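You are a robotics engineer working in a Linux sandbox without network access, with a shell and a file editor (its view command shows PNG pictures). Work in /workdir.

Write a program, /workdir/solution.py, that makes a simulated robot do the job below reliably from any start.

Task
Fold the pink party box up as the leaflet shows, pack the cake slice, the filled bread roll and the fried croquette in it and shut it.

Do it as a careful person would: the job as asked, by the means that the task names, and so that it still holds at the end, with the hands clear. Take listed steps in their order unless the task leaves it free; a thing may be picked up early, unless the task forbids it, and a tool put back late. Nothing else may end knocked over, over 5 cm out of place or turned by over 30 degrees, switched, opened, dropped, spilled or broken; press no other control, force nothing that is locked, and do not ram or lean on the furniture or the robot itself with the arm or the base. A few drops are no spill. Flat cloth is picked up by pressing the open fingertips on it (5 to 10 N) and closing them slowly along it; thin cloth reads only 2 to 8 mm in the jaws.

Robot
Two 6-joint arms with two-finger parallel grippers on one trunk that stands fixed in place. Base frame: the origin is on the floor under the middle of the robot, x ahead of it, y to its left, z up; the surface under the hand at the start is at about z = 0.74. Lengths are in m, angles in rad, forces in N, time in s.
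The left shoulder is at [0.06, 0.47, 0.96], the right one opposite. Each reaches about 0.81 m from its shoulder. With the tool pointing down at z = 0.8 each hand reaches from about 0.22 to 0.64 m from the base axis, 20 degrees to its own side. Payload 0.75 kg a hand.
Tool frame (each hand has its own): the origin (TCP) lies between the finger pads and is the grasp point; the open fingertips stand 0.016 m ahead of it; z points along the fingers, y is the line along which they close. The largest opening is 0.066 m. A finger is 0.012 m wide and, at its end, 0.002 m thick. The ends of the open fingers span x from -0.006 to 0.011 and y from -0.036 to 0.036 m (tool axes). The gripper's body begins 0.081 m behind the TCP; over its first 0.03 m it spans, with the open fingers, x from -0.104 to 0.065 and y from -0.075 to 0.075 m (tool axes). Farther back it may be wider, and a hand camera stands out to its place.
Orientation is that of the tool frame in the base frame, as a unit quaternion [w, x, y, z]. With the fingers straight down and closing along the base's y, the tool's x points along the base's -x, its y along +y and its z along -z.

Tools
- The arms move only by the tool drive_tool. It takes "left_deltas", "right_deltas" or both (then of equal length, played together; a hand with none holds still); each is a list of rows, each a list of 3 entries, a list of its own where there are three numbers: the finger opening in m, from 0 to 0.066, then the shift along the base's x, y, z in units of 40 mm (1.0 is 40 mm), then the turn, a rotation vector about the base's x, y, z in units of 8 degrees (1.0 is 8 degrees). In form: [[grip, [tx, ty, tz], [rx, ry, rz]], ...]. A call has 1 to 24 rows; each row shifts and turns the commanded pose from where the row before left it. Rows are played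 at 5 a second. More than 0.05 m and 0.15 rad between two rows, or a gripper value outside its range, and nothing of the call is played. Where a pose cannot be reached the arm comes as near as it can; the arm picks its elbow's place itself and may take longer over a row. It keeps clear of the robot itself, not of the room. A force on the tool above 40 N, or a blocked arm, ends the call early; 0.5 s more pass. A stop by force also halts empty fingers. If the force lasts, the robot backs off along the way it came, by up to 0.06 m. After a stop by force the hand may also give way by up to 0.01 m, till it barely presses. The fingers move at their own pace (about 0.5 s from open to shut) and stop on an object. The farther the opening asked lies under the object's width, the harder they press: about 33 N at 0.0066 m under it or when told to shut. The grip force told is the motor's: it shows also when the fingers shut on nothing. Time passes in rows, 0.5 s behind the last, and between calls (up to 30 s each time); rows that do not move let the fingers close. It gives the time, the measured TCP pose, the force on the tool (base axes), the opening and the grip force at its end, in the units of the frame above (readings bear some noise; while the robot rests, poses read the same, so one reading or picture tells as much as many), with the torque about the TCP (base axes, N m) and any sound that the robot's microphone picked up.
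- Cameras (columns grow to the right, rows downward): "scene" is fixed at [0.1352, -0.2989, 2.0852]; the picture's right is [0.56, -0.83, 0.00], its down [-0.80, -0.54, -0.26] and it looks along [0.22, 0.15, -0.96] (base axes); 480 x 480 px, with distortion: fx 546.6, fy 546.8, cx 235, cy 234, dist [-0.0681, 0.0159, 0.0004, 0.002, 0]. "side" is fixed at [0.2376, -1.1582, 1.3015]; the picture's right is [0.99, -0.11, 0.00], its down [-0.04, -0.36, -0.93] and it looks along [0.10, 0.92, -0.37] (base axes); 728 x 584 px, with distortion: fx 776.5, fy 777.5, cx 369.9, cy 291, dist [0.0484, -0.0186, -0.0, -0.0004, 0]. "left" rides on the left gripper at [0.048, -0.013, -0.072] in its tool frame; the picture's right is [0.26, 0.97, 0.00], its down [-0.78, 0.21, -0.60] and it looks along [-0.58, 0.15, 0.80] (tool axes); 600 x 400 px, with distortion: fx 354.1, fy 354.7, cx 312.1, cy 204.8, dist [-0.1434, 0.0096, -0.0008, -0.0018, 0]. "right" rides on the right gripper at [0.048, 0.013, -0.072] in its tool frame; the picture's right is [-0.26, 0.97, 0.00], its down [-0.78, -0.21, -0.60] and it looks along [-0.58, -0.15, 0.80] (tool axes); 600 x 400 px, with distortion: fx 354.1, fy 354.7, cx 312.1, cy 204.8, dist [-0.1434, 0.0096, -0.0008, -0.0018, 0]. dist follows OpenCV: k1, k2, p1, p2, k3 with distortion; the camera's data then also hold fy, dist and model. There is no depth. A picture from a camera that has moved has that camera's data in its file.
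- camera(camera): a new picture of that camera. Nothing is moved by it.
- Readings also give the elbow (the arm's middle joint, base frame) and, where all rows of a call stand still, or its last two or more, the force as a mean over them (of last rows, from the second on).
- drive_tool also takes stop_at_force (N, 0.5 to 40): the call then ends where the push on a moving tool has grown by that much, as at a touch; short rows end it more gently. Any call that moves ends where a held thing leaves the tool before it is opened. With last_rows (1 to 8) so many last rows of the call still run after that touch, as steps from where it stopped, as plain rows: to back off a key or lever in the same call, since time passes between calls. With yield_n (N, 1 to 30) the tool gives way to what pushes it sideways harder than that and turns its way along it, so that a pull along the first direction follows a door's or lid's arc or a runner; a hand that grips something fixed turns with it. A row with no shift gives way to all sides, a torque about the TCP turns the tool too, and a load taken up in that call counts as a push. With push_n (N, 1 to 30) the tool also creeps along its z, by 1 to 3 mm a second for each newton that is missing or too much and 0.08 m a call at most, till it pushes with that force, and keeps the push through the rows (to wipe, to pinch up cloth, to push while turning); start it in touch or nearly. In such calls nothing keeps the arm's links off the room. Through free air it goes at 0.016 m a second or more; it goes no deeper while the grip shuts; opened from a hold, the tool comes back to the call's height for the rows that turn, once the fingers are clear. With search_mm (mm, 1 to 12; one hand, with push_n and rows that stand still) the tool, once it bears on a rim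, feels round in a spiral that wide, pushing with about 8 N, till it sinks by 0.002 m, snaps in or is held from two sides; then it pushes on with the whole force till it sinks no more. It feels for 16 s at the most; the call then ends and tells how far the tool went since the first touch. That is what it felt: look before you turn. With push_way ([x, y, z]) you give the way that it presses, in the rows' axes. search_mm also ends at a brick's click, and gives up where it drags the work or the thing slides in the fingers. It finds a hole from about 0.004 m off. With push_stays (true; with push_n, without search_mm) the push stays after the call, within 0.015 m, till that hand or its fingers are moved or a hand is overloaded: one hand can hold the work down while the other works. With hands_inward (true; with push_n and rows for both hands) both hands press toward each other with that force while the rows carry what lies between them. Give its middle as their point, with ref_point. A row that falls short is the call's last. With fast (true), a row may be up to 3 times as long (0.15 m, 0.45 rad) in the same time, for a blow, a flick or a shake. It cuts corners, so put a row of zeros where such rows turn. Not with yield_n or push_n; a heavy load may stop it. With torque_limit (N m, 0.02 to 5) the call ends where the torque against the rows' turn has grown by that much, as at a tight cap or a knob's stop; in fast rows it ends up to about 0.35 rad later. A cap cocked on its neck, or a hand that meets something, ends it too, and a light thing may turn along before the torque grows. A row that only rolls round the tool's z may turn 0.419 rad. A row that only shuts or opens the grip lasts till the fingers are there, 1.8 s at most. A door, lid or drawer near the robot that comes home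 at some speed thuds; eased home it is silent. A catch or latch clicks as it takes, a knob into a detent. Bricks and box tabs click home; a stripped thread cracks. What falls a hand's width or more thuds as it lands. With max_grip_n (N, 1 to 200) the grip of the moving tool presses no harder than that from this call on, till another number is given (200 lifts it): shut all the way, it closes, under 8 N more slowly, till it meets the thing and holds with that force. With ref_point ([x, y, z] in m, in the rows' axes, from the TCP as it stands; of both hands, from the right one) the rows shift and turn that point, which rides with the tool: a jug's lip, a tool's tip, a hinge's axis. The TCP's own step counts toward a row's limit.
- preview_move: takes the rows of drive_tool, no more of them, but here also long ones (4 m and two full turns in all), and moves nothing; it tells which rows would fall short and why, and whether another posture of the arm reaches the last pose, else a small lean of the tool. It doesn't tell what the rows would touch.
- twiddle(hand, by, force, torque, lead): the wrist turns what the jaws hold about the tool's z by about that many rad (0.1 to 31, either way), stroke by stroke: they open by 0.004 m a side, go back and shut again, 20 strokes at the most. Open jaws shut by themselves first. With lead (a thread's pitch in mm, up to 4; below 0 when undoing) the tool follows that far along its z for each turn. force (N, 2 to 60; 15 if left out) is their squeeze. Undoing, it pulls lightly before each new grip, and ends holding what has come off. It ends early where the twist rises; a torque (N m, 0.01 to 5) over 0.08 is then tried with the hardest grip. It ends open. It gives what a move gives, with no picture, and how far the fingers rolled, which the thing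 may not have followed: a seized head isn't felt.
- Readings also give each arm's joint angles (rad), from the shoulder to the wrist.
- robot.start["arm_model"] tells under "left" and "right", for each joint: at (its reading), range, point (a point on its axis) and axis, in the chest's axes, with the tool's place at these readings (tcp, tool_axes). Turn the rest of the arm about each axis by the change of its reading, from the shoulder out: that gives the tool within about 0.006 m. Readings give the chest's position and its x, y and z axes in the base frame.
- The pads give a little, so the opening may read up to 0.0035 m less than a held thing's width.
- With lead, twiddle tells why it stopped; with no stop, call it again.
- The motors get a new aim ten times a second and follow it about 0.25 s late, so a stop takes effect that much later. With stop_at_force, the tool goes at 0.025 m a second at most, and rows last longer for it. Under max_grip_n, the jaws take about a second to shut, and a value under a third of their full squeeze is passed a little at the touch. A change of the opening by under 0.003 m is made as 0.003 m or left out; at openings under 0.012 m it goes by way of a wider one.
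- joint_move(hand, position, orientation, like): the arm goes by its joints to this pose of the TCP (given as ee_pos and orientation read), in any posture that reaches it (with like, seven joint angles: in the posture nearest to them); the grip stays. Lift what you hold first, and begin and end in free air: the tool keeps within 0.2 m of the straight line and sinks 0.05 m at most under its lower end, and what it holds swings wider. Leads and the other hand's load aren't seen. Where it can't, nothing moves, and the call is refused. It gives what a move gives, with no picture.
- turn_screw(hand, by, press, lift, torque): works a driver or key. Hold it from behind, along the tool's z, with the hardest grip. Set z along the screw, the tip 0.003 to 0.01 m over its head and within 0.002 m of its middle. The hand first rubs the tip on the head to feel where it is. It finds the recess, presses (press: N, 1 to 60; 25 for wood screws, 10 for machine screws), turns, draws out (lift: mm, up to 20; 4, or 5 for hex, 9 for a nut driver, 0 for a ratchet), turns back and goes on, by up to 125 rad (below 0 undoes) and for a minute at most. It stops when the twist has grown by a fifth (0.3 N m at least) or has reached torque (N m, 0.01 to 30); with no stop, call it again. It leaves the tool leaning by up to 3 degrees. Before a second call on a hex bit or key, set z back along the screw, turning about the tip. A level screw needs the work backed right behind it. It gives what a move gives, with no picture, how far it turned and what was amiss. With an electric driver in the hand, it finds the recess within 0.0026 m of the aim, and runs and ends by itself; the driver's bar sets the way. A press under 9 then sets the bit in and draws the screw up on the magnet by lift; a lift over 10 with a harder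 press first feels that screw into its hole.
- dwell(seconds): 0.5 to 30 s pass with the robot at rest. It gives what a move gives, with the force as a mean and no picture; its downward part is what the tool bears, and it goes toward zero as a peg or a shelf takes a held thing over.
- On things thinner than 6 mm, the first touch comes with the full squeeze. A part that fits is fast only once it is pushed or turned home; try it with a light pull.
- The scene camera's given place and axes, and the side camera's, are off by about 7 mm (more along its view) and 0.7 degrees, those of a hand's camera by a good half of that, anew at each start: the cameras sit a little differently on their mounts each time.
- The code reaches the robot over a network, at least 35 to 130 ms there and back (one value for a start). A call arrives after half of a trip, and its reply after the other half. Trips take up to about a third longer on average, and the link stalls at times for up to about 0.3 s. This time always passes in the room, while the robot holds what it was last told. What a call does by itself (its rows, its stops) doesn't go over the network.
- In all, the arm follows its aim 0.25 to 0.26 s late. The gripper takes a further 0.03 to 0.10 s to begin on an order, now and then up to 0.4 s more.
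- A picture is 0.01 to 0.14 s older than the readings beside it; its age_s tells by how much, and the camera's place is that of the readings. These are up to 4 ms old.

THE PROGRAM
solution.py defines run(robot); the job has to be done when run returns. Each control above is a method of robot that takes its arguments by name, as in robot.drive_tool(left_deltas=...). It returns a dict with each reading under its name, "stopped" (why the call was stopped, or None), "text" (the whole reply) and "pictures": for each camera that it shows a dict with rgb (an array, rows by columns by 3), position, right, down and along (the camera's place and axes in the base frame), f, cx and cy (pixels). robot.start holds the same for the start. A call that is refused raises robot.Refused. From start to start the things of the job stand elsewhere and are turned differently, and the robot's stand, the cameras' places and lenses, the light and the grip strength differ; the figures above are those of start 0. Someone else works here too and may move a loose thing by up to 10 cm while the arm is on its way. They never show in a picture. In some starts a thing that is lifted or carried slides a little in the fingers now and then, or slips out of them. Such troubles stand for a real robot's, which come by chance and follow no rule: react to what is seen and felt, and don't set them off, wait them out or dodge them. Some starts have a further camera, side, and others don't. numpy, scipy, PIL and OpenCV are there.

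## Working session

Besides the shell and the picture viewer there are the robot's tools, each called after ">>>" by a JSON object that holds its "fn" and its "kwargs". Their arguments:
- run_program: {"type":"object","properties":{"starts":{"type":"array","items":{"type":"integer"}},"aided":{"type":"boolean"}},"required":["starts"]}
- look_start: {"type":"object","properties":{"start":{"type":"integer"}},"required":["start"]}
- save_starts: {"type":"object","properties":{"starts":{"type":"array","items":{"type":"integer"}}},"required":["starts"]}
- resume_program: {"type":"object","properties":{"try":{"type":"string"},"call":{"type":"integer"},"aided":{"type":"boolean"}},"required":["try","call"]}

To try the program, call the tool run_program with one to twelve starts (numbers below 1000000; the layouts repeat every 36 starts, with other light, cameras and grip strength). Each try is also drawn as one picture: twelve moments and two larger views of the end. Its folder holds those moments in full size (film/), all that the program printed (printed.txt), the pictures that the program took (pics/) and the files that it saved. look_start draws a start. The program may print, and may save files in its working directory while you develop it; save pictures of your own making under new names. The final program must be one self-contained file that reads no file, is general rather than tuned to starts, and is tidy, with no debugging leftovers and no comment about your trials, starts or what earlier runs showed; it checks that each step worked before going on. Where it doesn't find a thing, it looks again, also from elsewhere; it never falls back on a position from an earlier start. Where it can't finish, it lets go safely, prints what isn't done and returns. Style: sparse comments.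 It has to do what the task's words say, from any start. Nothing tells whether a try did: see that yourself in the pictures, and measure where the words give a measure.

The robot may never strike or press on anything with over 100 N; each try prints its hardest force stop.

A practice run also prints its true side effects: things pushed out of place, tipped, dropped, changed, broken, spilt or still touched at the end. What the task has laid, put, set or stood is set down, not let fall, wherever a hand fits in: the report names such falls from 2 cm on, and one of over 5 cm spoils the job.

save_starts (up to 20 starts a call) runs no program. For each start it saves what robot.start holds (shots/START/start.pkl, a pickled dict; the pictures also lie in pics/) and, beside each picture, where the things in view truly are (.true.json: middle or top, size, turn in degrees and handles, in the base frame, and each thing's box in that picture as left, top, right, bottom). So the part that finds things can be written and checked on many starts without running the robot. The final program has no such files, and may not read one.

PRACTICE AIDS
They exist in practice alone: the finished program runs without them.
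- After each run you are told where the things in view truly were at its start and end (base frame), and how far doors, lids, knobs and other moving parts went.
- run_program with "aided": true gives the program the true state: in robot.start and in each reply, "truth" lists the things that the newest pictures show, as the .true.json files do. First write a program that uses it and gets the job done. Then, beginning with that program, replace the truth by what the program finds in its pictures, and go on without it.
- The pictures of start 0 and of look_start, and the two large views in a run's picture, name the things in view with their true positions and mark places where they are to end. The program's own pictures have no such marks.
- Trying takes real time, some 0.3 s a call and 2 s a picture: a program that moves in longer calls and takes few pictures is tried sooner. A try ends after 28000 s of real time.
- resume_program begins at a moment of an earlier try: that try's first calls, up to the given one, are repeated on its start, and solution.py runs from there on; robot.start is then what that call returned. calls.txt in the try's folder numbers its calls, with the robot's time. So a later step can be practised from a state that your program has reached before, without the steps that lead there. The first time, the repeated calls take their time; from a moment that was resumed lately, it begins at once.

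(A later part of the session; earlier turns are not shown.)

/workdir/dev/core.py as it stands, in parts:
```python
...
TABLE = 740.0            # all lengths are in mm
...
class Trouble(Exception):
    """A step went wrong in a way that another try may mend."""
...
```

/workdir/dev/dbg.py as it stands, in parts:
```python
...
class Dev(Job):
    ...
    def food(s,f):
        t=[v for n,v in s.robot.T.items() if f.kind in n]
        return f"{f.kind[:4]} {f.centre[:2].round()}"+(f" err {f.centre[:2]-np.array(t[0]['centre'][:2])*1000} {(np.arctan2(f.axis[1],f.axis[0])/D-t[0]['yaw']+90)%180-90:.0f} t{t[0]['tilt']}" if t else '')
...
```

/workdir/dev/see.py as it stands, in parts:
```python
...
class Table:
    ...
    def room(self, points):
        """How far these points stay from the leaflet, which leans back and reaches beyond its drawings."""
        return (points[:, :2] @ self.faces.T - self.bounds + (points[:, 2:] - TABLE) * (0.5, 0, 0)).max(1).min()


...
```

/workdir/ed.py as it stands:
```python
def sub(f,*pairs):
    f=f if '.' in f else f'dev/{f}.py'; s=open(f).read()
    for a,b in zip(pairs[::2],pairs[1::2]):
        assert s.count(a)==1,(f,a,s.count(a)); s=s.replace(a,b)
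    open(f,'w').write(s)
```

```bash
cd /workdir && cat dev/base.py
```

```text
class Bench(Motion):
    """Keeps track of the box and the foods, and moves them about the table."""
    SPOTS = {'base': [(0, 15), (0, -30)], 'back': [(0, 90)], 'lid': [(0, 165), (0, 230)], 'front': [(0, -100)],
             'inner': [(0, -165)], ('side', 1): [(105, 0)], ('side', -1): [(-105, 0)]}

    def __init__(self, robot, start):
        super().__init__(robot, start)
        self.estimate, self.table, self.white, self.seen = Estimate(), None, {}, {}
        self.outcomes, self.attempt, self.locked = [{}], 0, False

    @property
    def box(self):
        return self.estimate.box

    @property
    def angles(self):
        return self.estimate.angles

    @property
    def foods(self):
        """Where they were last seen; those in the box go with it."""
        return {kind: food.carried(box, self.box) if food.inside(box) else food for kind, (food, box) in self.seen.items()}

    def raised(self):
        return [name for name, (R, _) in panel_frames(self.angles).items() if R[2, 2] < 0.99]

    def things(self, box, but=()):
        """Points on the raised panels and on the foods, were the box in that pose."""
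        now = self.box
        foods = [now.carried(box, f.points) if f.inside(now) else f.points for f in self.foods.values() if f.kind not in but]
        return np.vstack([panel_points(box, self.angles, [name for name in self.raised() if name not in but]), *foods])

    def move(self, goals):
        top = max(panel_points(self.box, {**self.angles, **angles}, PANELS)[:, 2].max() for angles in self.outcomes)
        self.travel(goals, max(top - TABLE + 28, 90))

    def parked(self, arm, y=480):
        return np.array([300, y * arm.side, TABLE + 200]), down(X), OPEN

    def picture(self, arm=None):
        name = arm.name if arm else 'scene'
        picture = self.estimate.place(Picture(self.robot.camera(camera=name)['pictures'][name], arm))
        if name not in self.white:
            self.white[name] = picture.table_colour()
        picture.balance(self.white[name])
        return picture

    def explain(self, pictures, shift):
        """Fit the likeliest outcome of the last step to the pictures. Gives how many rim samples agree and how many don't."""
        fits = []
        for angles in self.outcomes:
            estimate = copy.deepcopy(self.estimate)
            estimate.loosen(Estimate.BOX, (shift, shift, shift / 3))
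            estimate.loosen(np.r_[Estimate.OFFSET['left'], Estimate.OFFSET['right']], 0.04 * D)
            estimate.loosen(Estimate.FOLDS, np.where(np.abs(estimate.x[Estimate.FOLDS]) > 5, shift / 5, 0))
            estimate.fold(angles)
            agree, differ = np.sum([estimate.fit(picture) for picture in pictures], 0)
            fits.append((agree / 15 - differ - 12 * bool(fits), agree, differ, estimate))
        _, agree, differ, estimate = max(fits, key=lambda fit: fit[0])
        self.fits = fits  #DEV
        if agree > 3 * differ:
            self.estimate, self.outcomes = estimate, [{}]
            for arm in self.arms:
                arm.correct(estimate.x[Estimate.OFFSET[arm.name]])
        return agree, differ

    def views(self, arm, target, height):
        """The poses from which the arm's camera sees the target between the fingers."""
        options = []
        for bulk in range(0, 360, 30):
            for way, deg in [(0, 0)] + [(way, deg) for way in range(0, 360, 45) for deg in (17, 34)]:
                R = lean(heading(way), deg) @ down(heading(bulk))
                ray = R @ SIGHT
                p = target + ray * (height - 88 * R[2, 2]) / ray[2] - R @ (45, 0, -88)
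                if p[0] > 270 and p[1] * arm.side > -200:
                    options.append(Option(arm, [(p, R, OPEN)], bulk=heading(bulk)).rate(self.table, [np.zeros((0, 3))]))
        return [o for o in options if o.margin > 14]

    def lookout(self, arm, target):
        wanted = target + (-70, 190 * arm.side, 0)
        options = [o for o in self.views(arm, target, 220) if (o.p - target)[1] * arm.side > 130]
        if not options:
            return self.parked(arm)
        return min(options, key=lambda o: np.linalg.norm((o.p - wanted)[:2]) - 150 * o.bulk @ heading(-30 * arm.side)).poses[0]

    def find_box(self, picture, yaws):
        score, *pose = self.estimate.search(picture, yaws)
        if score > 0.4:
            self.estimate.put(Estimate.BOX, pose, (12, 12, 3))
            self.estimate.fit(picture)
        return score > 0.4

    def inspect(self, shift=5):
        """Look the box over with all cameras, and search for it if it isn't as expected."""
        self.let_go()
        expected = copy.deepcopy(self.estimate)
        for attempt in range(4):
            self.move({arm: self.lookout(arm, self.box(0, 40)) for arm in self.arms})
            pictures = [self.picture(), self.picture(self.left), self.picture(self.right)]
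            worked, (agree, differ) = self.outcomes[0], self.explain(pictures, shift)
            if agree > 3 * differ:
                for name in LEAVES:
                    if name in worked:
                        self.estimate.measure(pictures, name)
                return
            if attempt in (1, 2):
                self.move({arm: self.parked(arm, 400 + 60 * attempt) for arm in self.arms})
                pictures = [self.picture()]
            self.estimate = copy.deepcopy(expected)
            if attempt < 3:
                self.find_box(pictures[0], self.box.yaw + (np.arange(-45, 46, 3) if attempt < 2 else np.arange(0, 360, 4)))
        raise Trouble('the box is not found')

    def confirm(self, planned, *arms):
        """Check from where the hands are that the box still lies as planned, and refine its pose."""
        agree, differ = self.explain([self.picture(arm) for arm in arms], 4)
        if agree <= 3 * differ + 20:
            agree, differ = self.explain([self.picture()], 4)
        if 0 < differ >= agree / 3 or not self.box.near(planned, 14, 5):
            raise Trouble('the box has moved')

    def calibrate(self):
        """Look at the blank in postures far apart until the cameras' places on the hands are known."""
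        for arm, other in (self.arms, self.arms[::-1]):
            options = self.views(arm, self.box(0, 30), 110)
            joints, taken = np.array([arm.kin.inverse(o.p, o.R) * [1, 1, 1, 1, 1, 0.4] for o in options]), []
            mount = Estimate.CAMERA[arm.name][:3]
            while len(taken) < min(len(options) / 3, 7) and self.estimate.P.diagonal()[mount].max() > 1.2:
                known = joints[taken] if taken else joints.mean(0)
                taken.append(np.linalg.norm(joints[:, None] - known, axis=2).min(1).argmax())
                self.move({arm: options[taken[-1]].poses[0], other: self.parked(other)})
                self.explain([self.picture(arm)], 0)

    def survey(self):
        """Find the blank, the table and the foods, and calibrate the arms and cameras on the blank."""
        self.estimate, self.table = Estimate(), None
        for y in (480, 600, 330):
            self.move({arm: self.parked(arm, y) for arm in self.arms})
            picture = self.picture()
            if self.find_box(picture, range(-180, 180, 4)):
                break
        else:
            raise Trouble('the blank is not found')
        self.table = Table(picture, self.estimate.silhouette(picture, self.estimate.x)[0])
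        self.inspect(0)
        self.calibrate()
        self.move({arm: self.parked(arm) for arm in self.arms})
        agree, differ = self.explain([self.picture()], 0)
        if agree <= 8 * differ:
            raise Trouble('the blank has moved')
        self.table = Table(picture, self.estimate.silhouette(picture, self.estimate.x)[0])
        self.table.widen(self.picture(self.right))
        self.find_foods()

    def find_foods(self):
        found, spots = {}, [(x, y) for y in (-250, -80, -380) for x in (350, 520)]
        for spot in [None, *spots]:
            if spot:
                options = self.views(self.right, np.r_[spot, TABLE], 200)
                self.move({self.left: self.parked(self.left), self.right: max(options, key=lambda o: -o.R[2, 2]).poses[0]})
            else:
                self.move({arm: self.parked(arm, 560) for arm in self.arms})
            for picture in [self.picture()] + ([self.picture(self.right)] if spot else []):
                found = {**{f.kind: f for f in find_foods(picture, self.table)}, **found}
            if len(found.keys() | {f.kind for f in self.foods.values() if f.inside(self.box)}) == len(Food.SIZES):
                self.seen.update({kind: (food, self.box) for kind, food in found.items()})
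                return
        raise Trouble('not found: ' + ', '.join(kind for kind in Food.SIZES if kind not in found))

    def approach(self, options, planned):
        """Bring the hands to just over their first poses, checking on the way that the box is still there."""
        height = max(max(o.p[2] for o in options) - TABLE + 30, self.things(planned)[:, 2].max(initial=0) - TABLE + 28, 90)
        goals = {o.arm: (o.arm.above(o.p, o.R, height), o.R, o.grip) for o in options}
        self.move({arm: goals.get(arm) or self.parked(arm) for arm in self.arms})
        self.confirm(planned, *goals)
        self.go({o.arm: [at(planned.carried(self.box, o.p) + Z * 15)] for o in options}, step=25)
        for o in options:
            o.arm.learn(12)

    def press(self, spots, force):
        self.go({arm: [at(p + Z * 5, step=6), at(p - Z, push=-Z * 3, step=3)] for arm, p in spots.items()})
        if any(arm.tip[2] > p[2] + 7 for arm, p in spots.items()):
            raise Trouble('something is in the way of the fingers')
        self.go({arm: [at(arm.tip, push=-Z * force)] for arm in spots})

    def footing(self, box):
        """The margin that the box leaves to the table's edge, the leaflet and the foods beside it."""
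        points = panel_points(box, self.angles, PANELS)
        beside = [f.gap(points) - 8 for f in self.foods.values() if not f.inside(self.box)]
        return min(box(*MIDDLE)[0] - self.table.near - 22, self.table.room(points), *beside)

    def draggers(self, box, goal):
        """Rated ways for a hand to press on the flat card and go along with it to that pose."""
        half, options = box.towards(goal, 0.5), []
        things = [self.things(box), self.things(goal)]
        spots = [(*spot, 3) for name, spots in self.SPOTS.items() if name not in self.raised() for spot in spots]
        for arm, spot, deg, bulk in product(self.arms, spots, (6, 20, 34), (0, 70, -70)):
            way = home(arm, half(*spot))
            R = lean(heading(way), deg) @ down(-heading(way + bulk))
            poses = [(b(*spot), b.R @ half.R.T @ R, 0) for b in (box, goal)]
            cost = deg / 10 + abs(bulk) / 30 + np.linalg.norm(spot - MIDDLE) / 60
            inset = min(p[0] for p, _, _ in poses) - self.table.near
            options.append(Option(arm, poses, cost, spot=np.array(spot), margin=inset, shared=1, graze=9))
        return [o.rate(self.table, things) for o in options]

    def pinches(self, *boxes):
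        """Ways to take an upright side between the pads, with the box in each of these poses."""
        sides, height = [s for s in (1, -1) if self.angles['side', s] > 70], 44 if self.locked else 32
        return [Option(arm, [(box(s * 84, y, height), lean(box.y, tilt) @ down(box.y * bulk), 48) for box in boxes],
                       abs(y) / 10 + abs(tilt) / 10, side=s)
                for s, arm, y, tilt, bulk in product(sides, self.arms, (0, -20, 20), range(-36, 37, 12), (-1, 1))]

    def pinch(self, option, planned):
        """Take a side; this also stands it upright, while the box slides to suit the fingers."""
        self.go({option.arm: [at(planned.carried(self.box, option.p) - self.box.x * 2.5 * option.side, step=8)]})
        self.shut(option.arm, 20)
        if not 0.7 < option.arm.width < 7:
            raise Trouble('the side is not held')
        self.estimate.fold({('side', option.side): 90}, 2)

    def pull(self, option, goal):
        box, arm = self.box, option.arm
        self.approach([option], box)
        self.pinch(option, box)
        start, p, R = self.box, arm.tip, arm.R
        self.estimate.put(Estimate.BOX, np.r_[goal.c[:2], goal.yaw], (8, 8, 3))
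        self.go({arm: [at(start.carried(b, p), b.R @ start.R.T @ R) for b in (start.towards(goal, 0.5), goal)]}, step=12)

    def slide(self, hands, goal):
        box = self.box
        self.approach(hands, box)
        path = [self.box.towards(goal, t) for t in np.linspace(0, 1, 5)]
        self.press({o.arm: path[0](*o.spot) for o in hands}, 7)
        self.estimate.put(Estimate.BOX, np.r_[goal.c[:2], goal.yaw], (12, 12, 4 if len(hands) == 2 else 10))
        ways = {o.arm: [at(np.r_[b(*o.spot)[:2], o.arm.tip[2]], b.R @ box.R.T @ o.R, step=10,
                           push=5 * unit(b(*o.spot) - a(*o.spot) + 1e-6) - Z * 7) for a, b in zip(path, path[1:])]
                for o in hands}
        self.go({o.arm: ways[o.arm] + [at(push=-Z * 7), at(), at(goal(*o.spot) + Z * 20, step=10)] for o in hands})

    def mover(self, box, goal, least=0):
        """A way to move the box between these poses: by a side, or flat under the fingertips (of both hands, to turn it)."""
        def apart(a, b):
            return (a.arm is self.left and np.linalg.norm(a.spot - b.spot) >= 135
                    and min((p[0] - q[0])[1] for p, q in zip(a.poses, b.poses)) > 90)

        for o in ranked(o.rate(self.table, [self.things(box), self.things(goal)]) for o in self.pinches(box, goal))[:1]:
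            if o.margin > least + 3:
                self.note('drag', goal, o.margin, [o])  #DEV
                return partial(self.pull, o, goal)
        options = self.draggers(box, goal)
        margin, *hands = choose(options, options, apart, lambda o: o)
        if margin > least:
            self.note('drag', goal, margin, hands)  #DEV
            return partial(self.slide, hands, goal)
        for o in ranked(options) if goal.yaw == box.yaw else ():
            if np.linalg.norm(o.spot - MIDDLE) < 120 and o.margin > least:
                self.note('drag', goal, o.margin, [o])  #DEV
                return partial(self.slide, [o], goal)

    def clearance(self, box, goal):
        """How far the card stays from the leaflet and from the robot's column on its way between these poses."""
        points = np.vstack([panel_points(box.towards(goal, t), self.angles, PANELS) for t in (0.3, 0.6, 1)])
        return min(self.table.room(points), np.hypot(*points.T[:2]).min() - COLUMN)

    def turning_place(self, spin):
        """Where there is both room and reach to turn the box by that much."""
        turns = [[centred(np.array([x, y, TABLE]), self.box.yaw + a) for a in (0, spin)]
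                 for x in range(400, 299, -10) for y in range(60, 161, 20)]
        turns.sort(key=lambda t: np.linalg.norm(t[0](*MIDDLE)[:2] - (400, 80)) / 10 - min(self.clearance(*t), 10))
        return next((t for t in turns[:20] if self.mover(*t)), turns[0])

    def drag(self, goal):
        """Move the box towards that pose; a wide turn is made in parts."""
        box = self.box
        spin = wrap(goal.yaw - box.yaw)
        if abs(spin) > 55:
            start, end = self.turning_place(45 * np.sign(spin))
            goal = end if box.near(start, 45, 1) else start
        elif self.clearance(box, goal) < -8:
            goal = centred(goal(*MIDDLE), box.yaw)
        half, level = box.towards(goal, 0.5), centred(goal(*MIDDLE), box.yaw)
        for part, least in [(goal, 0), (half, 0)] + [(level, 0)] * (not box.near(level, 15, 1)) + [(half, -8)]:
            move = self.mover(box, part, least)
            if move:
                move()
                return self.inspect(0)
        raise Trouble('the box is out of reach')

    def plan(self, box, step, least):
        """step(box) gives the worker's and the holder's options, the worked panels, and angles that these pass through."""
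        if self.footing(box) <= least:
            return -np.inf, None, None
        workers, holders, worked, states = step(box)
        riders = [name for name in states[-1] if name not in worked]
        things, now = self.things(box, worked + riders), panel_points(box, self.angles, worked + riders)
        last = np.vstack([things, panel_points(box, {**self.angles, **states[-1]}, riders)])
        swept = np.vstack([things] + [panel_points(box, {**self.angles, **angles}, worked + riders) for angles in states])
        margin, worker, holder = choose([o.rate(self.table, [things, things, last], now, least) for o in workers], holders,
                                        lambda a, b: a.line == b.line, lambda o: o.rate(self.table, [swept], now, least), least)
        return min(margin, self.footing(box)), worker, holder

    def best_pose(self, step, usual):
        """The pose nearest to the usual one that leaves a step a good margin, or else the best one; and that margin."""
        best, goal = -15, usual
        changes = np.mgrid[-60:61:20, -40:41:40, -10:11:10].reshape(3, -1).T
        changes = sorted(changes, key=lambda d: np.linalg.norm(d * (1, 1, 3)))
        for scale, enough in ((1, 10), (0.4, 5)):
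            x, y, yaw = *goal.c[:2], goal.yaw
            for change in changes:
                if best >= enough:
                    break
                pose = Pose(*((x, y, yaw) + change * scale))
                margin = self.plan(pose, step, best + 1)[0]
                if margin > best + 1:
                    best, goal = margin, pose
        self.note('goal', goal, best, [])  #DEV
        return goal, best

    def arrange(self, step, usual):
        """Drag the box to where a step can be done, at or near its usual pose; gives the hands' options there."""
        goal, wanted = None, 4
        for _ in range(14):
            margin, *hands = self.plan(self.box, step, wanted) if self.box.near(usual, 110, 19) else [-np.inf]
            if margin > wanted:
                self.note('plan', self.box, margin, hands)  #DEV
                return hands
            if goal:
                wanted -= 2 * (self.box.near(goal, 20, 8) and wanted > -6)
                self.drag(goal)
            else:
                goal, best = self.best_pose(step, usual)
                if best < -8:
                    break
                wanted = min(wanted, best - 3)
        raise Trouble('no place is found for the next step')

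    def engage(self, step, usual, force=20):
        """Hold the box down with one hand and bring the other to its place; gives that one's option."""
        worker, holder = self.arrange(step, usual)
        planned = self.box
        self.approach([worker, holder], planned)
        if holder.grip:
            self.pinch(holder, planned)
        else:
            self.press({holder.arm: planned.carried(self.box, holder.p)}, force)
        self.confirm(planned, worker.arm)
        return worker

    def grasps(self, food, askew):
        """Ways to take a food: the fingertips' place, the hand's orientation, the width between the pads and a cost."""
        ways = {'cake slice': [(90, 42, 0), (0, 54, 6), (62, 53, 10), (118, 53, 10)],
                'croquette': [(90, 24, 0), (60, 30, 8), (120, 30, 8), (0, 58, 24)],
                'bread roll': [(a, 51, 0) for a in range(0, 180, 30)]}[food.kind]
        for angle, width, cost in ways:
            for flip in (0, 180) if askew or not cost else ():
                closing = rot(Z, angle + flip) @ food.axis
                for tilt in (0, 12, -12, 24, -24, 33, -33, 40, -40, 46, -46):
                    R = rot(closing, tilt) @ frame(-Z, closing)
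                    p = food.centre + Z * food.height / 2 + R[:, 2] * (food.height / 4 - 3 * sin(abs(tilt))) / cos(tilt)
                    yield p, R, width, cost + abs(tilt) / 8 + max(15 + 20 * R[2] @ SIGHT, 0)

    def transfers(self, food, places, height, askew):
        """Rated ways to take the food to one of these places: a Food, the floor's height, the hand's lean and a cost."""
        things, options = self.things(self.box, [food.kind]), []
        for (p, R, width, cost), (place, floor, tilt, extra) in product(self.grasps(food, askew), places):
            spin = tilt @ frame(Z, place.axis) @ frame(Z, R[:, 0] * [1, 1, 0] if food.kind == 'bread roll' else food.axis).T
            p1, angle = place.centre + spin @ (p - food.centre) + Z * floor, rotvec(spin)
            span = max(np.ptp(food.points @ R[:, 1]), width)
            poses = [(p, R, min(span + 22, OPEN)), ((p + p1) / 2 + Z * height, turn(angle / 2) @ R, width),
                     (p1, spin @ R, min(span + 7, OPEN))]
            option = Option(self.right, poses, cost + extra + np.linalg.norm(angle), width=width, height=height, up=tilt[:, 2],
                            margin=min(jaw_gap(things, *pose) for pose in poses[::2]))
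            option.place = place  #DEV
            options.append(option.rate(self.table, [things], least=-2))
        return ranked(options)

    def spot(self, kind, near):
        """Look for a food near that point with the right hand's camera."""
        found = [f for f in find_foods(self.picture(self.right), self.table, near[:2], (70, 70), 1) if f.kind == kind]
        if not found:
            raise Trouble(f'the {kind} is not where it should be')
        self.seen[kind] = min(found, key=lambda f: np.linalg.norm(f.centre - near)), self.box

    def sight(self, kind, transfers):
        """Hover over a food until the way chosen to move it still suits what the hand's camera shows."""
        planned = None
        for _ in range(4):
            ways = transfers(self.foods[kind])
            if not ways:
                raise Trouble(f'no way is found to move the {kind}')
            for o in ways if planned else ():
                if o.merit > ways[0].merit - 8 and np.linalg.norm(o.p - planned.p) < 25 and np.trace(o.R @ planned.R.T) > 2.8:
                    return o
            planned = ways[0]
            self.move({self.right: (planned.p + planned.R @ (12, 0, -75), planned.R, OPEN),
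                       self.left: self.lookout(self.left, self.box(0, 60))})
            self.spot(kind, planned.p)
        raise Trouble(f'the {kind} keeps moving')

    def carry(self, kind, transfers, before_placing=lambda p: p):
        """Take a food to another place with the right hand, or put it back if that can't be done."""
        arm, o = self.right, self.sight(kind, transfers)
        self.note('carry', o.place, o.margin, [o])  #DEV
        (p, R, grip), _, (p1, R1, grip1) = o.poses
        self.go({arm: [at(p - R[:, 2] * 33, R)]}, step=20, free=True)
        food = self.foods[kind]
        self.spot(kind, p)
        if np.linalg.norm(self.foods[kind].centre - food.centre) > 4 + self.attempt:
            raise Trouble(f'the {kind} has moved')
        halfway = p + R[:, 2] * (TABLE + food.height - 8 - p[2]) / R[2, 2]
        self.go({arm: [at(p - R[:, 2] * 30, grip=grip), at(halfway, step=8)]})
        if arm.tip[2] > halfway[2] + 6.5 + self.attempt / 2:
            raise Trouble(f'a finger has come down on the {kind}')
        self.go({arm: [at(p, step=8)]})
        self.shut(arm, 4)
        held, rise = arm.width, o.up * o.height / o.up[2]
        if not food.width - 14 < held < o.width + 2:
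            raise Trouble(f'the {kind} is not held well')
        try:
            self.go({arm: [at(p + Z * o.height, step=12), at(p1 + rise + Z * 5, R1)]}, step=20, free=True)
            p1 = before_placing(p1)
            self.go({arm: [at(p1 + rise - o.up * 5, step=5)]}, free=True)
        except Trouble:
            if arm.width > held - 7:
                self.go({arm: [at(p + Z * o.height, R, step=20), at(p + Z * 2, step=8)]})
            raise
        if arm.width < held - 7:
            raise Trouble(f'the {kind} has slipped')
        self.go({arm: [at(p1 + o.up * min(o.height - 6, 15), step=10), at(p1, step=4)]})
        self.open(arm, grip1)
        self.go({arm: [at(p1 + R1 @ (0, 0, -30), step=10), at(p1 + R1 @ (0, 0, -75) + Z * 10),
                       at(p1 + R1 @ (12, 0, -75) + Z * 10, grip=OPEN)]})
        self.spot(kind, p1)
```

```bash
cd /workdir && ls runs/094_start133 runs/094_start133/pics | head -40; cat mont.py ld.py; ls shots | wc -l
```

```text
runs/094_start133:
calls.txt
film
film.png
log.txt
looks.pkl
moves.pkl
pics
printed.txt
solution.py
state.pkl

runs/094_start133/pics:
000_left.json
000_left.png
000_right.json
000_right.png
000_scene.json
000_scene.png
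000_side.json
000_side.png
002_scene.json
002_scene.png
006_scene.json
006_scene.png
007_left.json
007_left.png
008_right.json
008_right.png
012_left.json
012_left.png
016_left.json
016_left.png
021_left.json
021_left.png
023_left.json
023_left.png
029_left.json
029_left.png
033_left.json
import sys,glob,cv2,numpy as np,os
# usage: mont.py run cols scale name[:x0,y0,x1,y1] ...
run=sorted(glob.glob('runs/*'))[-1] if sys.argv[1]=='last' else (glob.glob(f'runs/{sys.argv[1]}_*') or glob.glob(f'runs/{sys.argv[1]}'))[0]
if os.path.exists("v/a.png"): os.remove("v/a.png")
cols=int(sys.argv[2]); W=int(sys.argv[3]); ims=[]
for a in sys.argv[4:]:
    n,_,c=a.partition(':')
    for f in sorted(glob.glob(f'{run}/pics/{n}.png') or glob.glob(f'{run}/{n}.png')):
        im=cv2.imread(f)
        if c: x0,y0,x1,y1=map(int,c.split(',')); im=im[y0:y1,x0:x1]
        im=cv2.resize(im,(W,int(W*im.shape[0]/im.shape[1])),interpolation=cv2.INTER_CUBIC if W>im.shape[1] else cv2.INTER_AREA)
        cv2.putText(im,os.path.basename(f)[:-4],(4,16),0,0.55,(0,255,255),2); ims.append(im)
rows=[]
for i in range(0,len(ims),cols):
    r=ims[i:i+cols]; H=max(x.shape[0] for x in r)
    r=[np.pad(x,((0,H-x.shape[0]),(0,0),(0,0))) for x in r]+[np.zeros((H,W,3),np.uint8)]*(cols-len(r))
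    rows.append(np.hstack(r))
cv2.imwrite('v/a.png',np.vstack(rows))
import sys,pickle
STATE=None;LAST=99;FILM=[]
for n in ('core','model','see','plan','base','job','dbg'): exec(open(f'dev/{n}.py').read())
def load(run,k):
    d=pickle.load(open(f'runs/{run}/state.pkl','rb'))[k][0]; j=Job.__new__(Job); thaw(j,d); j.note=lambda *a:None; return j
36
```

```bash
cd /workdir && ls runs/094_start133/pics | grep png | tr '\n' ' '; python3 mont.py 094_start133 2 640 000_scene 000_side '03[0-9]_right' '07[0-9]_scene'; grep -h '^table' runs/09[24]_*/log.txt | awk '{print $2,$3}' | uniq | tr '\n' ';'
```

```text
000_left.png 000_right.png 000_scene.png 000_side.png 002_scene.png 006_scene.png 007_left.png 008_right.png 012_left.png 016_left.png 021_left.png 023_left.png 029_left.png 033_left.png 037_scene.png 038_right.png 040_scene.png 044_right.png 047_right.png 058_right.png 062_right.png 065_right.png 076_right.png 081_scene.png 082_left.png 083_right.png 087_scene.png 090_scene.png 091_left.png 092_right.png 095_scene.png 098_scene.png 099_left.png 100_right.png 103_scene.png 106_scene.png 107_left.png 108_right.png 111_scene.png 114_scene.png 115_left.png 116_right.png 119_scene.png 122_scene.png 123_left.png 124_right.png 127_scene.png 182.0 -452.0;190.0 -404.0;238.0 -416.0;238.0 -500.0;230.0 -552.0;238.0 -452.0;230.0 -456.0;194.0 -548.0;186.0 -508.0;202.0 -504.0;230.0 -608.0;194.0 -504.0;182.0 -552.0;238.0 -660.0;186.0 -552.0;190.0 -404.0;230.0 -452.0;238.0 -456.0;238.0 -452.0;194.0 -508.0;234.0 -556.0;290.0 -404.0;186.0 -500.0;286.0 -460.0;
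```

View /workdir/v/a.png

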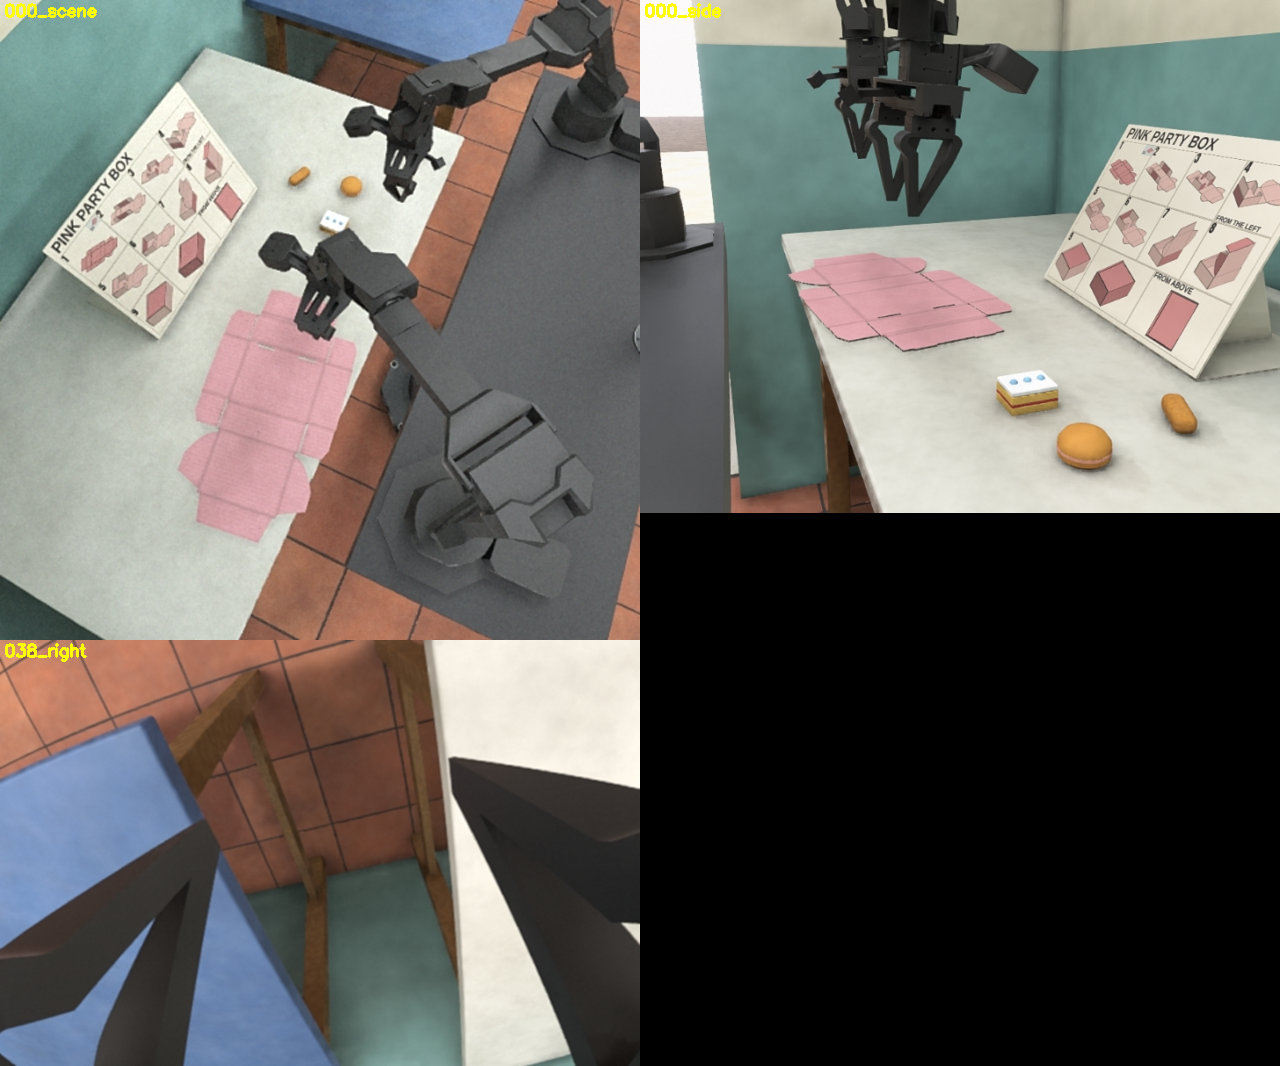

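```bash
cd /workdir && cat > /tmp/e.py <<'EOF'
from ed import sub
sub('job', """        spots = [np.array([x, y, TABLE]) for x in range(260, 561, 20) for y in range(self.ASIDE - 25, -460, -20)
                 if x > table.near + 50 and y > table.right + 50]
        spots = [p for p in spots if table.room(p[None]) > 70 and np.linalg.norm((taken - p)[:, :2], axis=1).min() > 62]
        if not spots:
            raise Trouble(f'no room is found for the {kind}')
        spot = min(spots, key=lambda p: np.linalg.norm(p - food.centre) + 2 * max(p[0] - 500, 0))
""", """        spots = [np.array([x, y, TABLE]) for x in range(260, 621, 20) for y in range(self.ASIDE - 25, -460, -20)
                 if x > table.near + 50 and y > table.right + 50]

        def gap(p):
            return min(np.linalg.norm((taken - p)[:, :2], axis=1).min(), table.room(p[None]) - 8, 62)

        spots = [p for p in spots if gap(p) > 45]
        if not spots:
            raise Trouble(f'no room is found for the {kind}')
        spot = min(spots, key=lambda p: np.linalg.norm(p - food.centre) + 2 * max(p[0] - 500, 0) - 30 * gap(p))
""")
EOF
python3 /tmp/e.py; grep -n -B8 -A14 'held thing' runs/094_start131/log.txt | cut -c1-200; echo ----; awk '/=== step 12/,/=== step 13/' runs/094_start134/log.txt | cut -c1-220
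```

```text
192-#274 inspect 670/1 at 422,21,3 err [ 8.4 -2.9 -0.6] |
193-plan [422.  21.   3.] m=7 r:18(things) c=2 z=[0.3 0. ] b=[-0.9 -0.1] 0 l:7(things) c=4 z=[ 0.  -0.6] b=[ 0.  -0.8] 0
194-#278 confirm 108/2 at 423,20,3 err [ 8.5 -3.7 -0.6] |
195-  #279 approach r:e=[ 1 -1  0] F=[1 1 2] g=66 l:e=[0 1 0] F=[2 0 2] g=48 |
196-  #280 pinch l:e=[0 1 0] F=[ 2 -2  2] g=48 |
197-  #281 shut l:e=[-3  1 -2] F=[-7  6  3] g=2 | box=412,24,4
198-#282 confirm 48/0 at 420,20,4 err [ 7.8 -4.2 -0.4] |
199-  #283 roll_front r:e=[ 0  0 -1] F=[-4 -7  6] g=52 | fw=90 wt=97 iw=14 lfe=90 rfe=90 box=413,26,4
200:#284 !! stopped in row 10 (right hand): the held thing left the tool; the commanded pose is now the measured one
201:trying again: stopped in row 10 (right hand): the held thing left the tool; the commanded pose is now the measured one
202-  #285 open l:e=[ 1 -1  0] F=[-1  0  0] g=24 | wt=94 iw=67 box=413,25,4
203-  #286 open r:e=[0 0 1] F=[-3 -3  1] g=42 | wt=92 iw=54 box=414,23,4
204-  #287 let_go l:e=[5 1 9] F=[ 9 -6 -3] g=24 r:e=[ -4   1 -10] F=[ 4  6 -3] g=43 | fw=77 wt=71 iw=44 bw=4 box=397,18,3 t7 z15
205-  #288 let_go r:e=[ -4   1 -10] F=[ 4  6 -2] g=42 | fw=59 wt=62 iw=38 bw=0 lfe=88 rfe=88 box=391,30,2
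206-#293 inspect 547/46 652/4 627/5 592/59 616/54 at 399,26,1 err [ 8.3 -3.7 -0.7] fw~48(50) wt~52(54) iw~39(34) | fw=50 wt=54 iw=34
207-table 194.0 -508.0 foods cake [ 522. -276.] err [ 5. -4.] -1 t0 croq [ 281. -278.] err [ 5.6 -2.7] -1 t0 brea [ 428. -284.] err [ 5.9 -3.9] 62 t0
208-square [399.  26.   1.] m=18 l:18(things) c=2 z=[ 0.  -0.4] b=[ 0.  -0.9] 0
209-#298 confirm 51/1 at 397,24,1 err [ 6.4 -5.6 -0.5] |
210-  #299 approach l:e=[-2 -1  4] F=[ 2 -1  2] g=48 |
211-  #300 pinch l:e=[0 1 1] F=[ 2 -1  3] g=48 |
212-  #301 shut l:e=[-2  1 -3] F=[-2  3  4] g=2 | box=387,29,2
213-  #302 open l:e=[-3  1 -3] F=[-5  3  2] g=24 |
214-  #303 let_go l:e=[0 2 1] F=[ 8 -8 -3] g=24 |
215-#307 inspect 669/3 at 395,26,1 err [ 8.  -2.6 -0.9] |
----
=== step 12 fold the flap of the lid from call 376 cpu 271
plan [ 405. -124.    2.] m=15 l:41(reach) c=1 z=[-0.2 -0.2] b=[ 0.9 -0.3] 0 r:15(j7) c=5 z=[-0.1  0.3] b=[ 0.8 -0.5] 0
#379 confirm 115/0 at 406,-124,2 err [-0.1  1.3 -0.5] |
  #380 approach l:e=[0 0 2] F=[ 1 -1  3] g=66 r:e=[3 0 3] F=[2 3 2] g=0 |
  #381 press r:e=[0 0 3] F=[-6 -9  9] g=0 | box=406,-124,2
  #382 press r:e=[0 0 0] F=[ 2  1 24] g=0 |
#383 confirm 42/0 at 407,-123,2 err [ 0.8  0.8 -0.3] |
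  #384 lift_edge l:e=[1 0 1] F=[-2 11  0] g=66 | box=406,-125,2
  #385 lift_edge l:e=[-11 -20   4] F=[ 0 -1 -4] g=66 | lf=3
  #386 lift_edge l:e=[ 0 -1 -1] F=[1 0 2] g=66 |
  #388 fold_over l:e=[-3 -6  0] F=[-4  6  2] g=39 |
  #389 fold_over l:e=[ 1  0 -2] F=[ 0  1 -3] g=66 |
  #390 let_go l:e=[ 0  1 -2] F=[-1  0 -5] g=66 r:e=[0 0 1] F=[ 9  9 -2] g=0 |
#394 inspect 741/82 767/45 816/5 820/7 at 406,-124,2 err [-0.2  1.4 -0.2] |
  leaves lf=2(4)?0.5/0.4
plan [ 406. -124.    2.] m=11 l:43(j7) c=1 z=[-0.2 -0.3] b=[ 1.  -0.2] 0 r:17(things) c=3 z=[-0.2  0.5] b=[ 0.2 -0.8] 0
#398 confirm 88/0 at 407,-123,2 err [ 0.9  1.5 -0.2] |
  #399 approach l:e=[ 0 -1  0] F=[ 1 -1  2] g=66 r:e=[ 2 -1  2] F=[-7 -7  3] g=0 |
  #400 press r:e=[1 2 4] F=[-8 -8 10] g=0 | box=407,-123,2
  #401 press r:e=[0 0 0] F=[-6 -7 24] g=0 |
#402 confirm 39/0 at 408,-122,2 err [1.5 1.4 0. ] |
  #403 lift_edge l:e=[ 1 -1  1] F=[-3 14 -1] g=66 |
  #404 lift_edge l:e=[ -5 -16   5] F=[ 0  4 -4] g=66 | lf=63
  #405 lift_edge l:e=[ 1 -1  0] F=[ 0 -2  3] g=66 | lf=29
  #407 fold_over l:e=[-2 -3  1] F=[-5  6  3] g=39 | lf=120
  #408 fold_over l:e=[ 1 -1  0] F=[ 0  0 -3] g=66 | lf=69
  #409 let_go l:e=[ 1  0 -1] F=[-1  1 -4] g=66 r:e=[ 2  0 -1] F=[ 8  6 -4] g=0 | box=407,-122,2
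#414 inspect 824/4 812/3 753/68 753/71 at 407,-120,2 err [-0.2  1.5 -0.3] |
  leaves lf=62(69)?0.63/0.46
=== step 13 raise the back wall from call 414 cpu 294
```

```bash
cd /workdir && cat dev/core.py
```

```text
"""Folds the party box, packs the three foods and shuts it.

The box is tracked as a model of hinged panels that is fitted to the pictures. Each step is planned on that model,
done with one hand holding and one working, and looked at before the next one begins.
"""
import copy
from contextlib import suppress
from functools import partial
from itertools import product

import cv2
import numpy as np
from scipy.spatial import ConvexHull
from scipy.spatial.transform import Rotation as Rot

D = np.pi / 180
X, _, Z = np.eye(3)
TABLE = 740.0            # all lengths are in mm
TIP = np.array([2.7, 0, 16.3])      # the point between the fingertips, in the tool frame
OPEN = 66.0


class Trouble(Exception):
    """A step went wrong in a way that another try may mend."""


def unit(v):
    v = np.asarray(v, float)
    return v / np.linalg.norm(v)


def rot(axis, deg):
    x, y, z = unit(axis)
    k = np.array([[0, -z, y], [z, 0, -x], [-y, x, 0]])
    return np.eye(3) + np.sin(deg * D) * k + (1 - np.cos(deg * D)) * k @ k


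def rotvec(R):
    return Rot.from_matrix(R).as_rotvec()


def turn(v):
    return Rot.from_rotvec(v).as_matrix()


def frame(z, y):
    z = unit(z)
    y = unit(y - z * (y @ z))
    return np.column_stack([np.cross(y, z), y, z])


def sin(deg):
    return np.sin(deg * D)


def cos(deg):
    return np.cos(deg * D)


def wrap(deg):
    return (deg + 180) % 360 - 180


JOINTS = [0, 1, 3, 4, 5, 6]


class Kinematics:
    """Six joints to the point between the fingertips, and back."""

    def __init__(self, model, chest):
        self.at = np.array(model['at'])[JOINTS]
        self.range = np.array(model['range'])[JOINTS]
        self.points = (np.array(model['point'])[JOINTS] + chest) * 1000
        self.axes = np.array([unit(a) for a in np.array(model['axis'])[JOINTS]])
        u, _, v = np.linalg.svd(np.array(model['tool_axes']).T)
        self.R = u @ v
        self.tip = (np.array(model['tcp']) + chest) * 1000 + self.R @ TIP
        self.shoulder, elbow, wrist = self.points[[1, 2, 4]]
        self.upper, self.fore = np.linalg.norm(elbow - self.shoulder), np.linalg.norm(wrist - elbow)
        self.hand = self.R.T @ (self.tip - wrist)
        self.angles = self.arm_angles(wrist)

    def forward(self, q):
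        R, t, A, P = np.eye(3), np.zeros(3), [], []
        for axis, point, Ri in zip(self.axes, self.points, turn(self.axes * (q - self.at)[:, None])):
            A.append(R @ axis)
            P.append(R @ point + t)
            t, R = t + R @ (point - Ri @ point), R @ Ri
        p = R @ self.tip + t
        return p, R @ self.R, np.vstack([np.cross(A, p - np.array(P)).T, np.transpose(A)])

    def reach(self, p, R):
        return np.linalg.norm(p - R @ self.hand - self.shoulder)

    def arm_angles(self, wrist):
        d = wrist - self.shoulder
        a, b, c = self.upper, self.fore, min(np.linalg.norm(d), self.upper + self.fore - 1)
        rise = np.arctan2(d[2], np.hypot(d[0], d[1])) + np.arccos((a * a + c * c - b * b) / (2 * a * c))
        bend = np.arccos((a * a + b * b - c * c) / (2 * a * b))
        return np.array([np.arctan2(d[1], d[0]) * self.axes[0, 2], -rise, -bend])

    def inverse(self, p, R, near=None):
        q = self.at.copy()
        q[:3] += self.arm_angles(p - R @ self.hand) - self.angles
        q[3:] = 0
        _, R0, J = self.forward(q)
        roll, pitch, last = J[3:, 3:].T
        B = frame(roll, pitch)
        a, b, c = Rot.from_matrix(B.T @ R @ R0.T @ B).as_euler('ZYZ')
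        options = [np.array([a, b, c]), np.array([a + np.pi, -b, c + np.pi])]
        goal = np.zeros(3) if near is None else near[3:]
        options = [goal + (o * [1, 1, np.sign(roll @ last)] - goal + np.pi) % (2 * np.pi) - np.pi for o in options]
        q[3:] = options[0] if near is None else min(options, key=lambda o: np.abs(o - goal).sum())
        for _ in range(2):
            p1, R1, J = self.forward(q)
            J[:3] /= 1000
            step = J.T @ np.linalg.solve(J @ J.T + 1e-5 * np.eye(6), np.r_[(p - p1) / 1000, rotvec(R @ R1.T)])
            q += np.clip(step, -0.02, 0.02)
        return q


class Arm:
    """Turns wanted fingertip poses and forces into rows, allowing for the joints' sag and friction."""
    FRICTION = np.array([[1.8, 2, 8.3, 2.5, 2, 5], [0.006, 0.021, 0, 0, 0, 0]]) * 1e-3      # at no reach, and per mm
    SAG = np.array([0, 63, 0, 0, 40, 0]) * 1e-6
    STIFFNESS = np.array([97, 230, 300, 50, 160, 20]) * 1e3
    TRIM = np.array([0.85, 0.6, 0.55, 0.8, 0.6, 0.75])

    def __init__(self, start, name):
        self.name = name
        self.kin = Kinematics(start['arm_model'][name], np.array(start['chest position']))
        self.side = np.sign(self.kin.shoulder[1])
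        self.offset, self.limits = np.zeros(6), self.kin.range.T       # offset: true joint angles less the read ones
        self.bias, self.slack, self.friction = np.zeros((3, 6))
        self.read(start)
        self.grip, self.holding = min(OPEN, self.width), False
        self.resync(True)

    def read(self, reply):
        w, x, y, z = reply[self.name + '_orientation']
        R = Rot.from_quat([x, y, z, w]).as_matrix()
        tip = np.array(reply[self.name + '_ee_pos']) * 1000 + R @ TIP
        self.q = self.kin.inverse(tip, R, np.array(reply[self.name + '_joint angles'])[JOINTS]) + self.offset
        self.tip, self.R, _ = self.kin.forward(self.q)
        self.width = reply[self.name + '_grip_width'] * 1000

    def commanded(self, q, J):
        return self.kin.forward(q + self.SAG * J[2] - self.bias - self.offset + self.friction * self.slack)[:2]

    def resync(self, free):
        """Tell the commanded pose from the measured one, which is exact only at rest in free air."""
        self.aim_q, self.loaded_q, self.push, self.synced = self.q.copy(), self.q.copy(), np.zeros(3), free
        self.command = self.commanded(self.q, self.kin.forward(self.q)[2])

    def correct(self, offset):
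        change, self.offset = offset - self.offset, offset.copy()
        self.limits = self.kin.range.T + [np.maximum(offset, 0), np.minimum(offset, 0)]
        self.q, self.aim_q, self.loaded_q = self.q + change, self.aim_q + change, self.loaded_q + change
        self.tip, self.R, _ = self.kin.forward(self.q)

    def learn(self, most=22):
        """At rest in free air, the error that is left trims later moves."""
        if not self.synced:
            self.resync(True)
        elif np.linalg.norm(self.tip - self.aim()[0]) > most:
            self.synced = False
            raise Trouble(f'the {self.name} hand is held up')
        change = np.clip(self.bias + (self.q - self.aim_q) * self.TRIM, -2.5 * D, 2.5 * D) - self.bias
        self.bias, self.aim_q, self.loaded_q = self.bias + change, self.aim_q + change, self.loaded_q + change

    def aim(self):
        return self.kin.forward(self.aim_q)[:2]

    def above(self, p, R, height):
        """The point over p at that height or more, drawn in as far as the arm's reach asks."""
        p = np.r_[p[:2], max(p[2], TABLE + height)]
        return p + unit((self.kin.shoulder - p) * [1, 1, 0]) * max(self.kin.reach(p, R) - 594, 0) * 1.1

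    def upright(self, p, R, rest, near):
        """The joints at the rest pose, with the hand stood up from this pose without a spin."""
        q, tilt = self.kin.inverse(p, R, near), np.cross(R[:, 2], -Z)
        for t in (0.25, 0.5, 0.75, 1):
            q = self.kin.inverse(p + (rest - p) * t, turn(tilt / np.sinc(np.arccos(min(-R[2, 2], 1)) / np.pi) * t) @ R, q)
        return np.clip(q, self.limits[0] + 0.3, self.limits[1] - 0.3)

    def row(self, p, R, grip, push):
        q = np.clip(self.kin.inverse(p, R, self.aim_q), self.limits[0] + 0.03, self.limits[1] - 0.03)
        J = self.kin.forward(q)[2]
        loaded = q + push @ J[:3] / self.STIFFNESS
        self.slack = np.clip(self.slack + (loaded - self.loaded_q) / 0.002, -1, 1)
        self.aim_q, self.loaded_q, self.grip, self.push = q, loaded, grip, push
        self.friction = [1, abs(J[2, 1])] @ self.FRICTION
        (p0, R0), (p1, R1) = self.command, self.commanded(loaded, J)
        shift, spin = p1 - p0 - (R1 - R0) @ TIP, rotvec(R1 @ R0.T)
        k = max(1, np.linalg.norm(shift) / 49.5, np.linalg.norm(spin) / 0.149)
        R1 = turn(spin / k) @ R0
        self.command = p0 + shift / k + (R1 - R0) @ TIP, R1
        return [float(np.clip(grip, 0, OPEN)) / 1000, list(shift / k / 40), list(spin / k / (8 * D))]


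def at(p=None, R=None, grip=None, push=(0, 0, 0), step=None):
    """A waypoint; what is None stays as it was. step is the longest shift of a row on the way there."""
    return p, R, grip, np.array(push, float), step


class Motion:
    def __init__(self, robot, start):
        self.robot, self.clicks = robot, 0
        self.arms = self.left, self.right = Arm(start, 'left'), Arm(start, 'right')

    def go(self, ways, step=30, hold=0, free=False, **options):
        """Play waypoints, {arm: [...]}, in step, then rest for hold rows. free: the move ends without touching."""
        now = {a: (*a.aim(), a.grip, a.push) for a in ways}
        rows = {a: [] for a in ways}
        for i in range(max(map(len, ways.values()))):
            goal, n = dict(now), 1
            for a, way in ways.items():
                if i < len(way):
                    p, R, _, push = now[a]
                    *goal[a], longest = [old if new is None else new for new, old in zip(way[i], (*now[a], step))]
                    p1, R1, _, push1 = goal[a]
                    n = max(n, np.linalg.norm(p1 - p) / longest, np.linalg.norm(rotvec(R1 @ R.T)) / (7.5 * D),
                            np.linalg.norm(push1 - push) / 5)
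            n = int(np.ceil(n - 1e-3))
            for a in ways:
                (p, R, grip, push), (p1, R1, grip1, push1) = now[a], goal[a]
                spin = rotvec(R1 @ R.T)
                rows[a] += [a.row(p + (p1 - p) * t, turn(spin * t) @ R, grip + (grip1 - grip) * t, push + (push1 - push) * t)
                            for t in np.arange(1, n + 1) / n]
            now = goal
        for a in ways:
            rows[a] += [[rows[a][-1][0], [0, 0, 0], [0, 0, 0]]] * hold
        for part in np.array_split(np.arange(len(rows[a])), -(-len(rows[a]) // 24)):
            self.drive({a: rows[a][part[0]:part[-1] + 1] for a in ways}, **options)
        for a in ways if free else ():
            a.learn()

    def drive(self, rows, **options):
        try:
            reply = self.robot.drive_tool(**{a.name + '_deltas': rows[a] for a in rows}, **options)
            for a in self.arms:
                a.read(reply)
        except self.robot.Refused as refusal:
            reply = {'stopped': None, 'text': f'out of reach: {refusal}'}
        self.clicks += reply['text'].count('click')
        if reply['stopped'] or 'out of reach' in reply['text']:
            for a in self.arms if reply['stopped'] else rows:
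                a.resync(False)
            raise Trouble(reply['stopped'] or 'a pose is out of reach')

    def shut(self, arm, force):
        arm.holding = True
        self.go({arm: [at(grip=0)]}, hold=7, max_grip_n=force)

    def open(self, arm, grip):
        self.go({arm: [at(grip=grip)]}, hold=3, max_grip_n=200)
        arm.holding = False

    def let_go(self):
        """Open the hands that hold something, and draw both back along their fingers."""
        for arm in self.arms:
            if arm.holding or 2 < arm.width < 22:
                self.open(arm, min(arm.width + 22, OPEN))
        back = {arm: arm.tip - arm.R[:, 2] * min(TABLE + 90 - arm.tip[2], 70) for arm in self.arms if arm.tip[2] < TABLE + 85}
        if back:
            self.go({arm: [at(arm.tip, arm.R), at(arm.above(p, arm.R, 0))] for arm, p in back.items()}, step=20)

    def travel(self, goals, height):
        """Free move, {arm: (p, R, grip)}: up to that height, by way of the arm's upright rest pose, and down to p."""
        ways, spins = {}, {}
        for a, (p, R, grip) in goals.items():
            rest = np.array([370, 225 * a.side, TABLE + max(height, 120)])
            p0, R0 = a.aim()
            spins[a] = a.upright(p0, R0, rest, a.aim_q), a.upright(p, R, rest, None)
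            ways[a] = ([at(a.above(p0, R0, height), step=25), at(rest, a.kin.forward(spins[a][0])[1])],
                       [at(a.above(p, R, height), R, grip), at(p, step=25)])
        n = 1 + int(max(abs(q1 - q0).max() for q0, q1 in spins.values()) / 1.5)
        for a, (q0, q1) in spins.items():
            ways[a] = ways[a][0] + [at(R=a.kin.forward(q)[1]) for q in np.linspace(q0, q1, n + 1)[1:]] + ways[a][1]
        self.go(ways, step=40, free=True)
```

```bash
cd /workdir && python3 build.py last=1 && cat build.py | head -40
```

```text
import sys,glob,pickle,base64,zlib,re
# build.py final | build.py [from=RUN_startN:STEP] [last=N] [film=a,b] [extra=file]
A=dict(a.split('=') for a in sys.argv[1:] if '=' in a)
parts=[open(f'dev/{n}.py').read() for n in ('core','model','see','plan','base','job')]
src='\n\n'.join(parts)
if 'final' in sys.argv:
    src=''.join(l for l in src.splitlines(True) if '#DEV' not in l)
else:
    st=None
    if 'from' in A:
        r,k=A['from'].split(':'); s=pickle.load(open(f'runs/{r}/state.pkl','rb'))[int(k)]; st=base64.b64encode(zlib.compress(pickle.dumps(s))).decode(); print('resume',r,'call',s[2])
    src+=f"\nSTATE={st!r}\nLAST={A.get('last',99)}\nFILM={A.get('film','').split(',')}\n"+open('dev/dbg.py').read()+(open(f"dev/{A['extra']}.py").read() if 'extra' in A else '')
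compile(src,'solution.py','exec'); open(A.get('out','solution.py'),'w').write(src)
```

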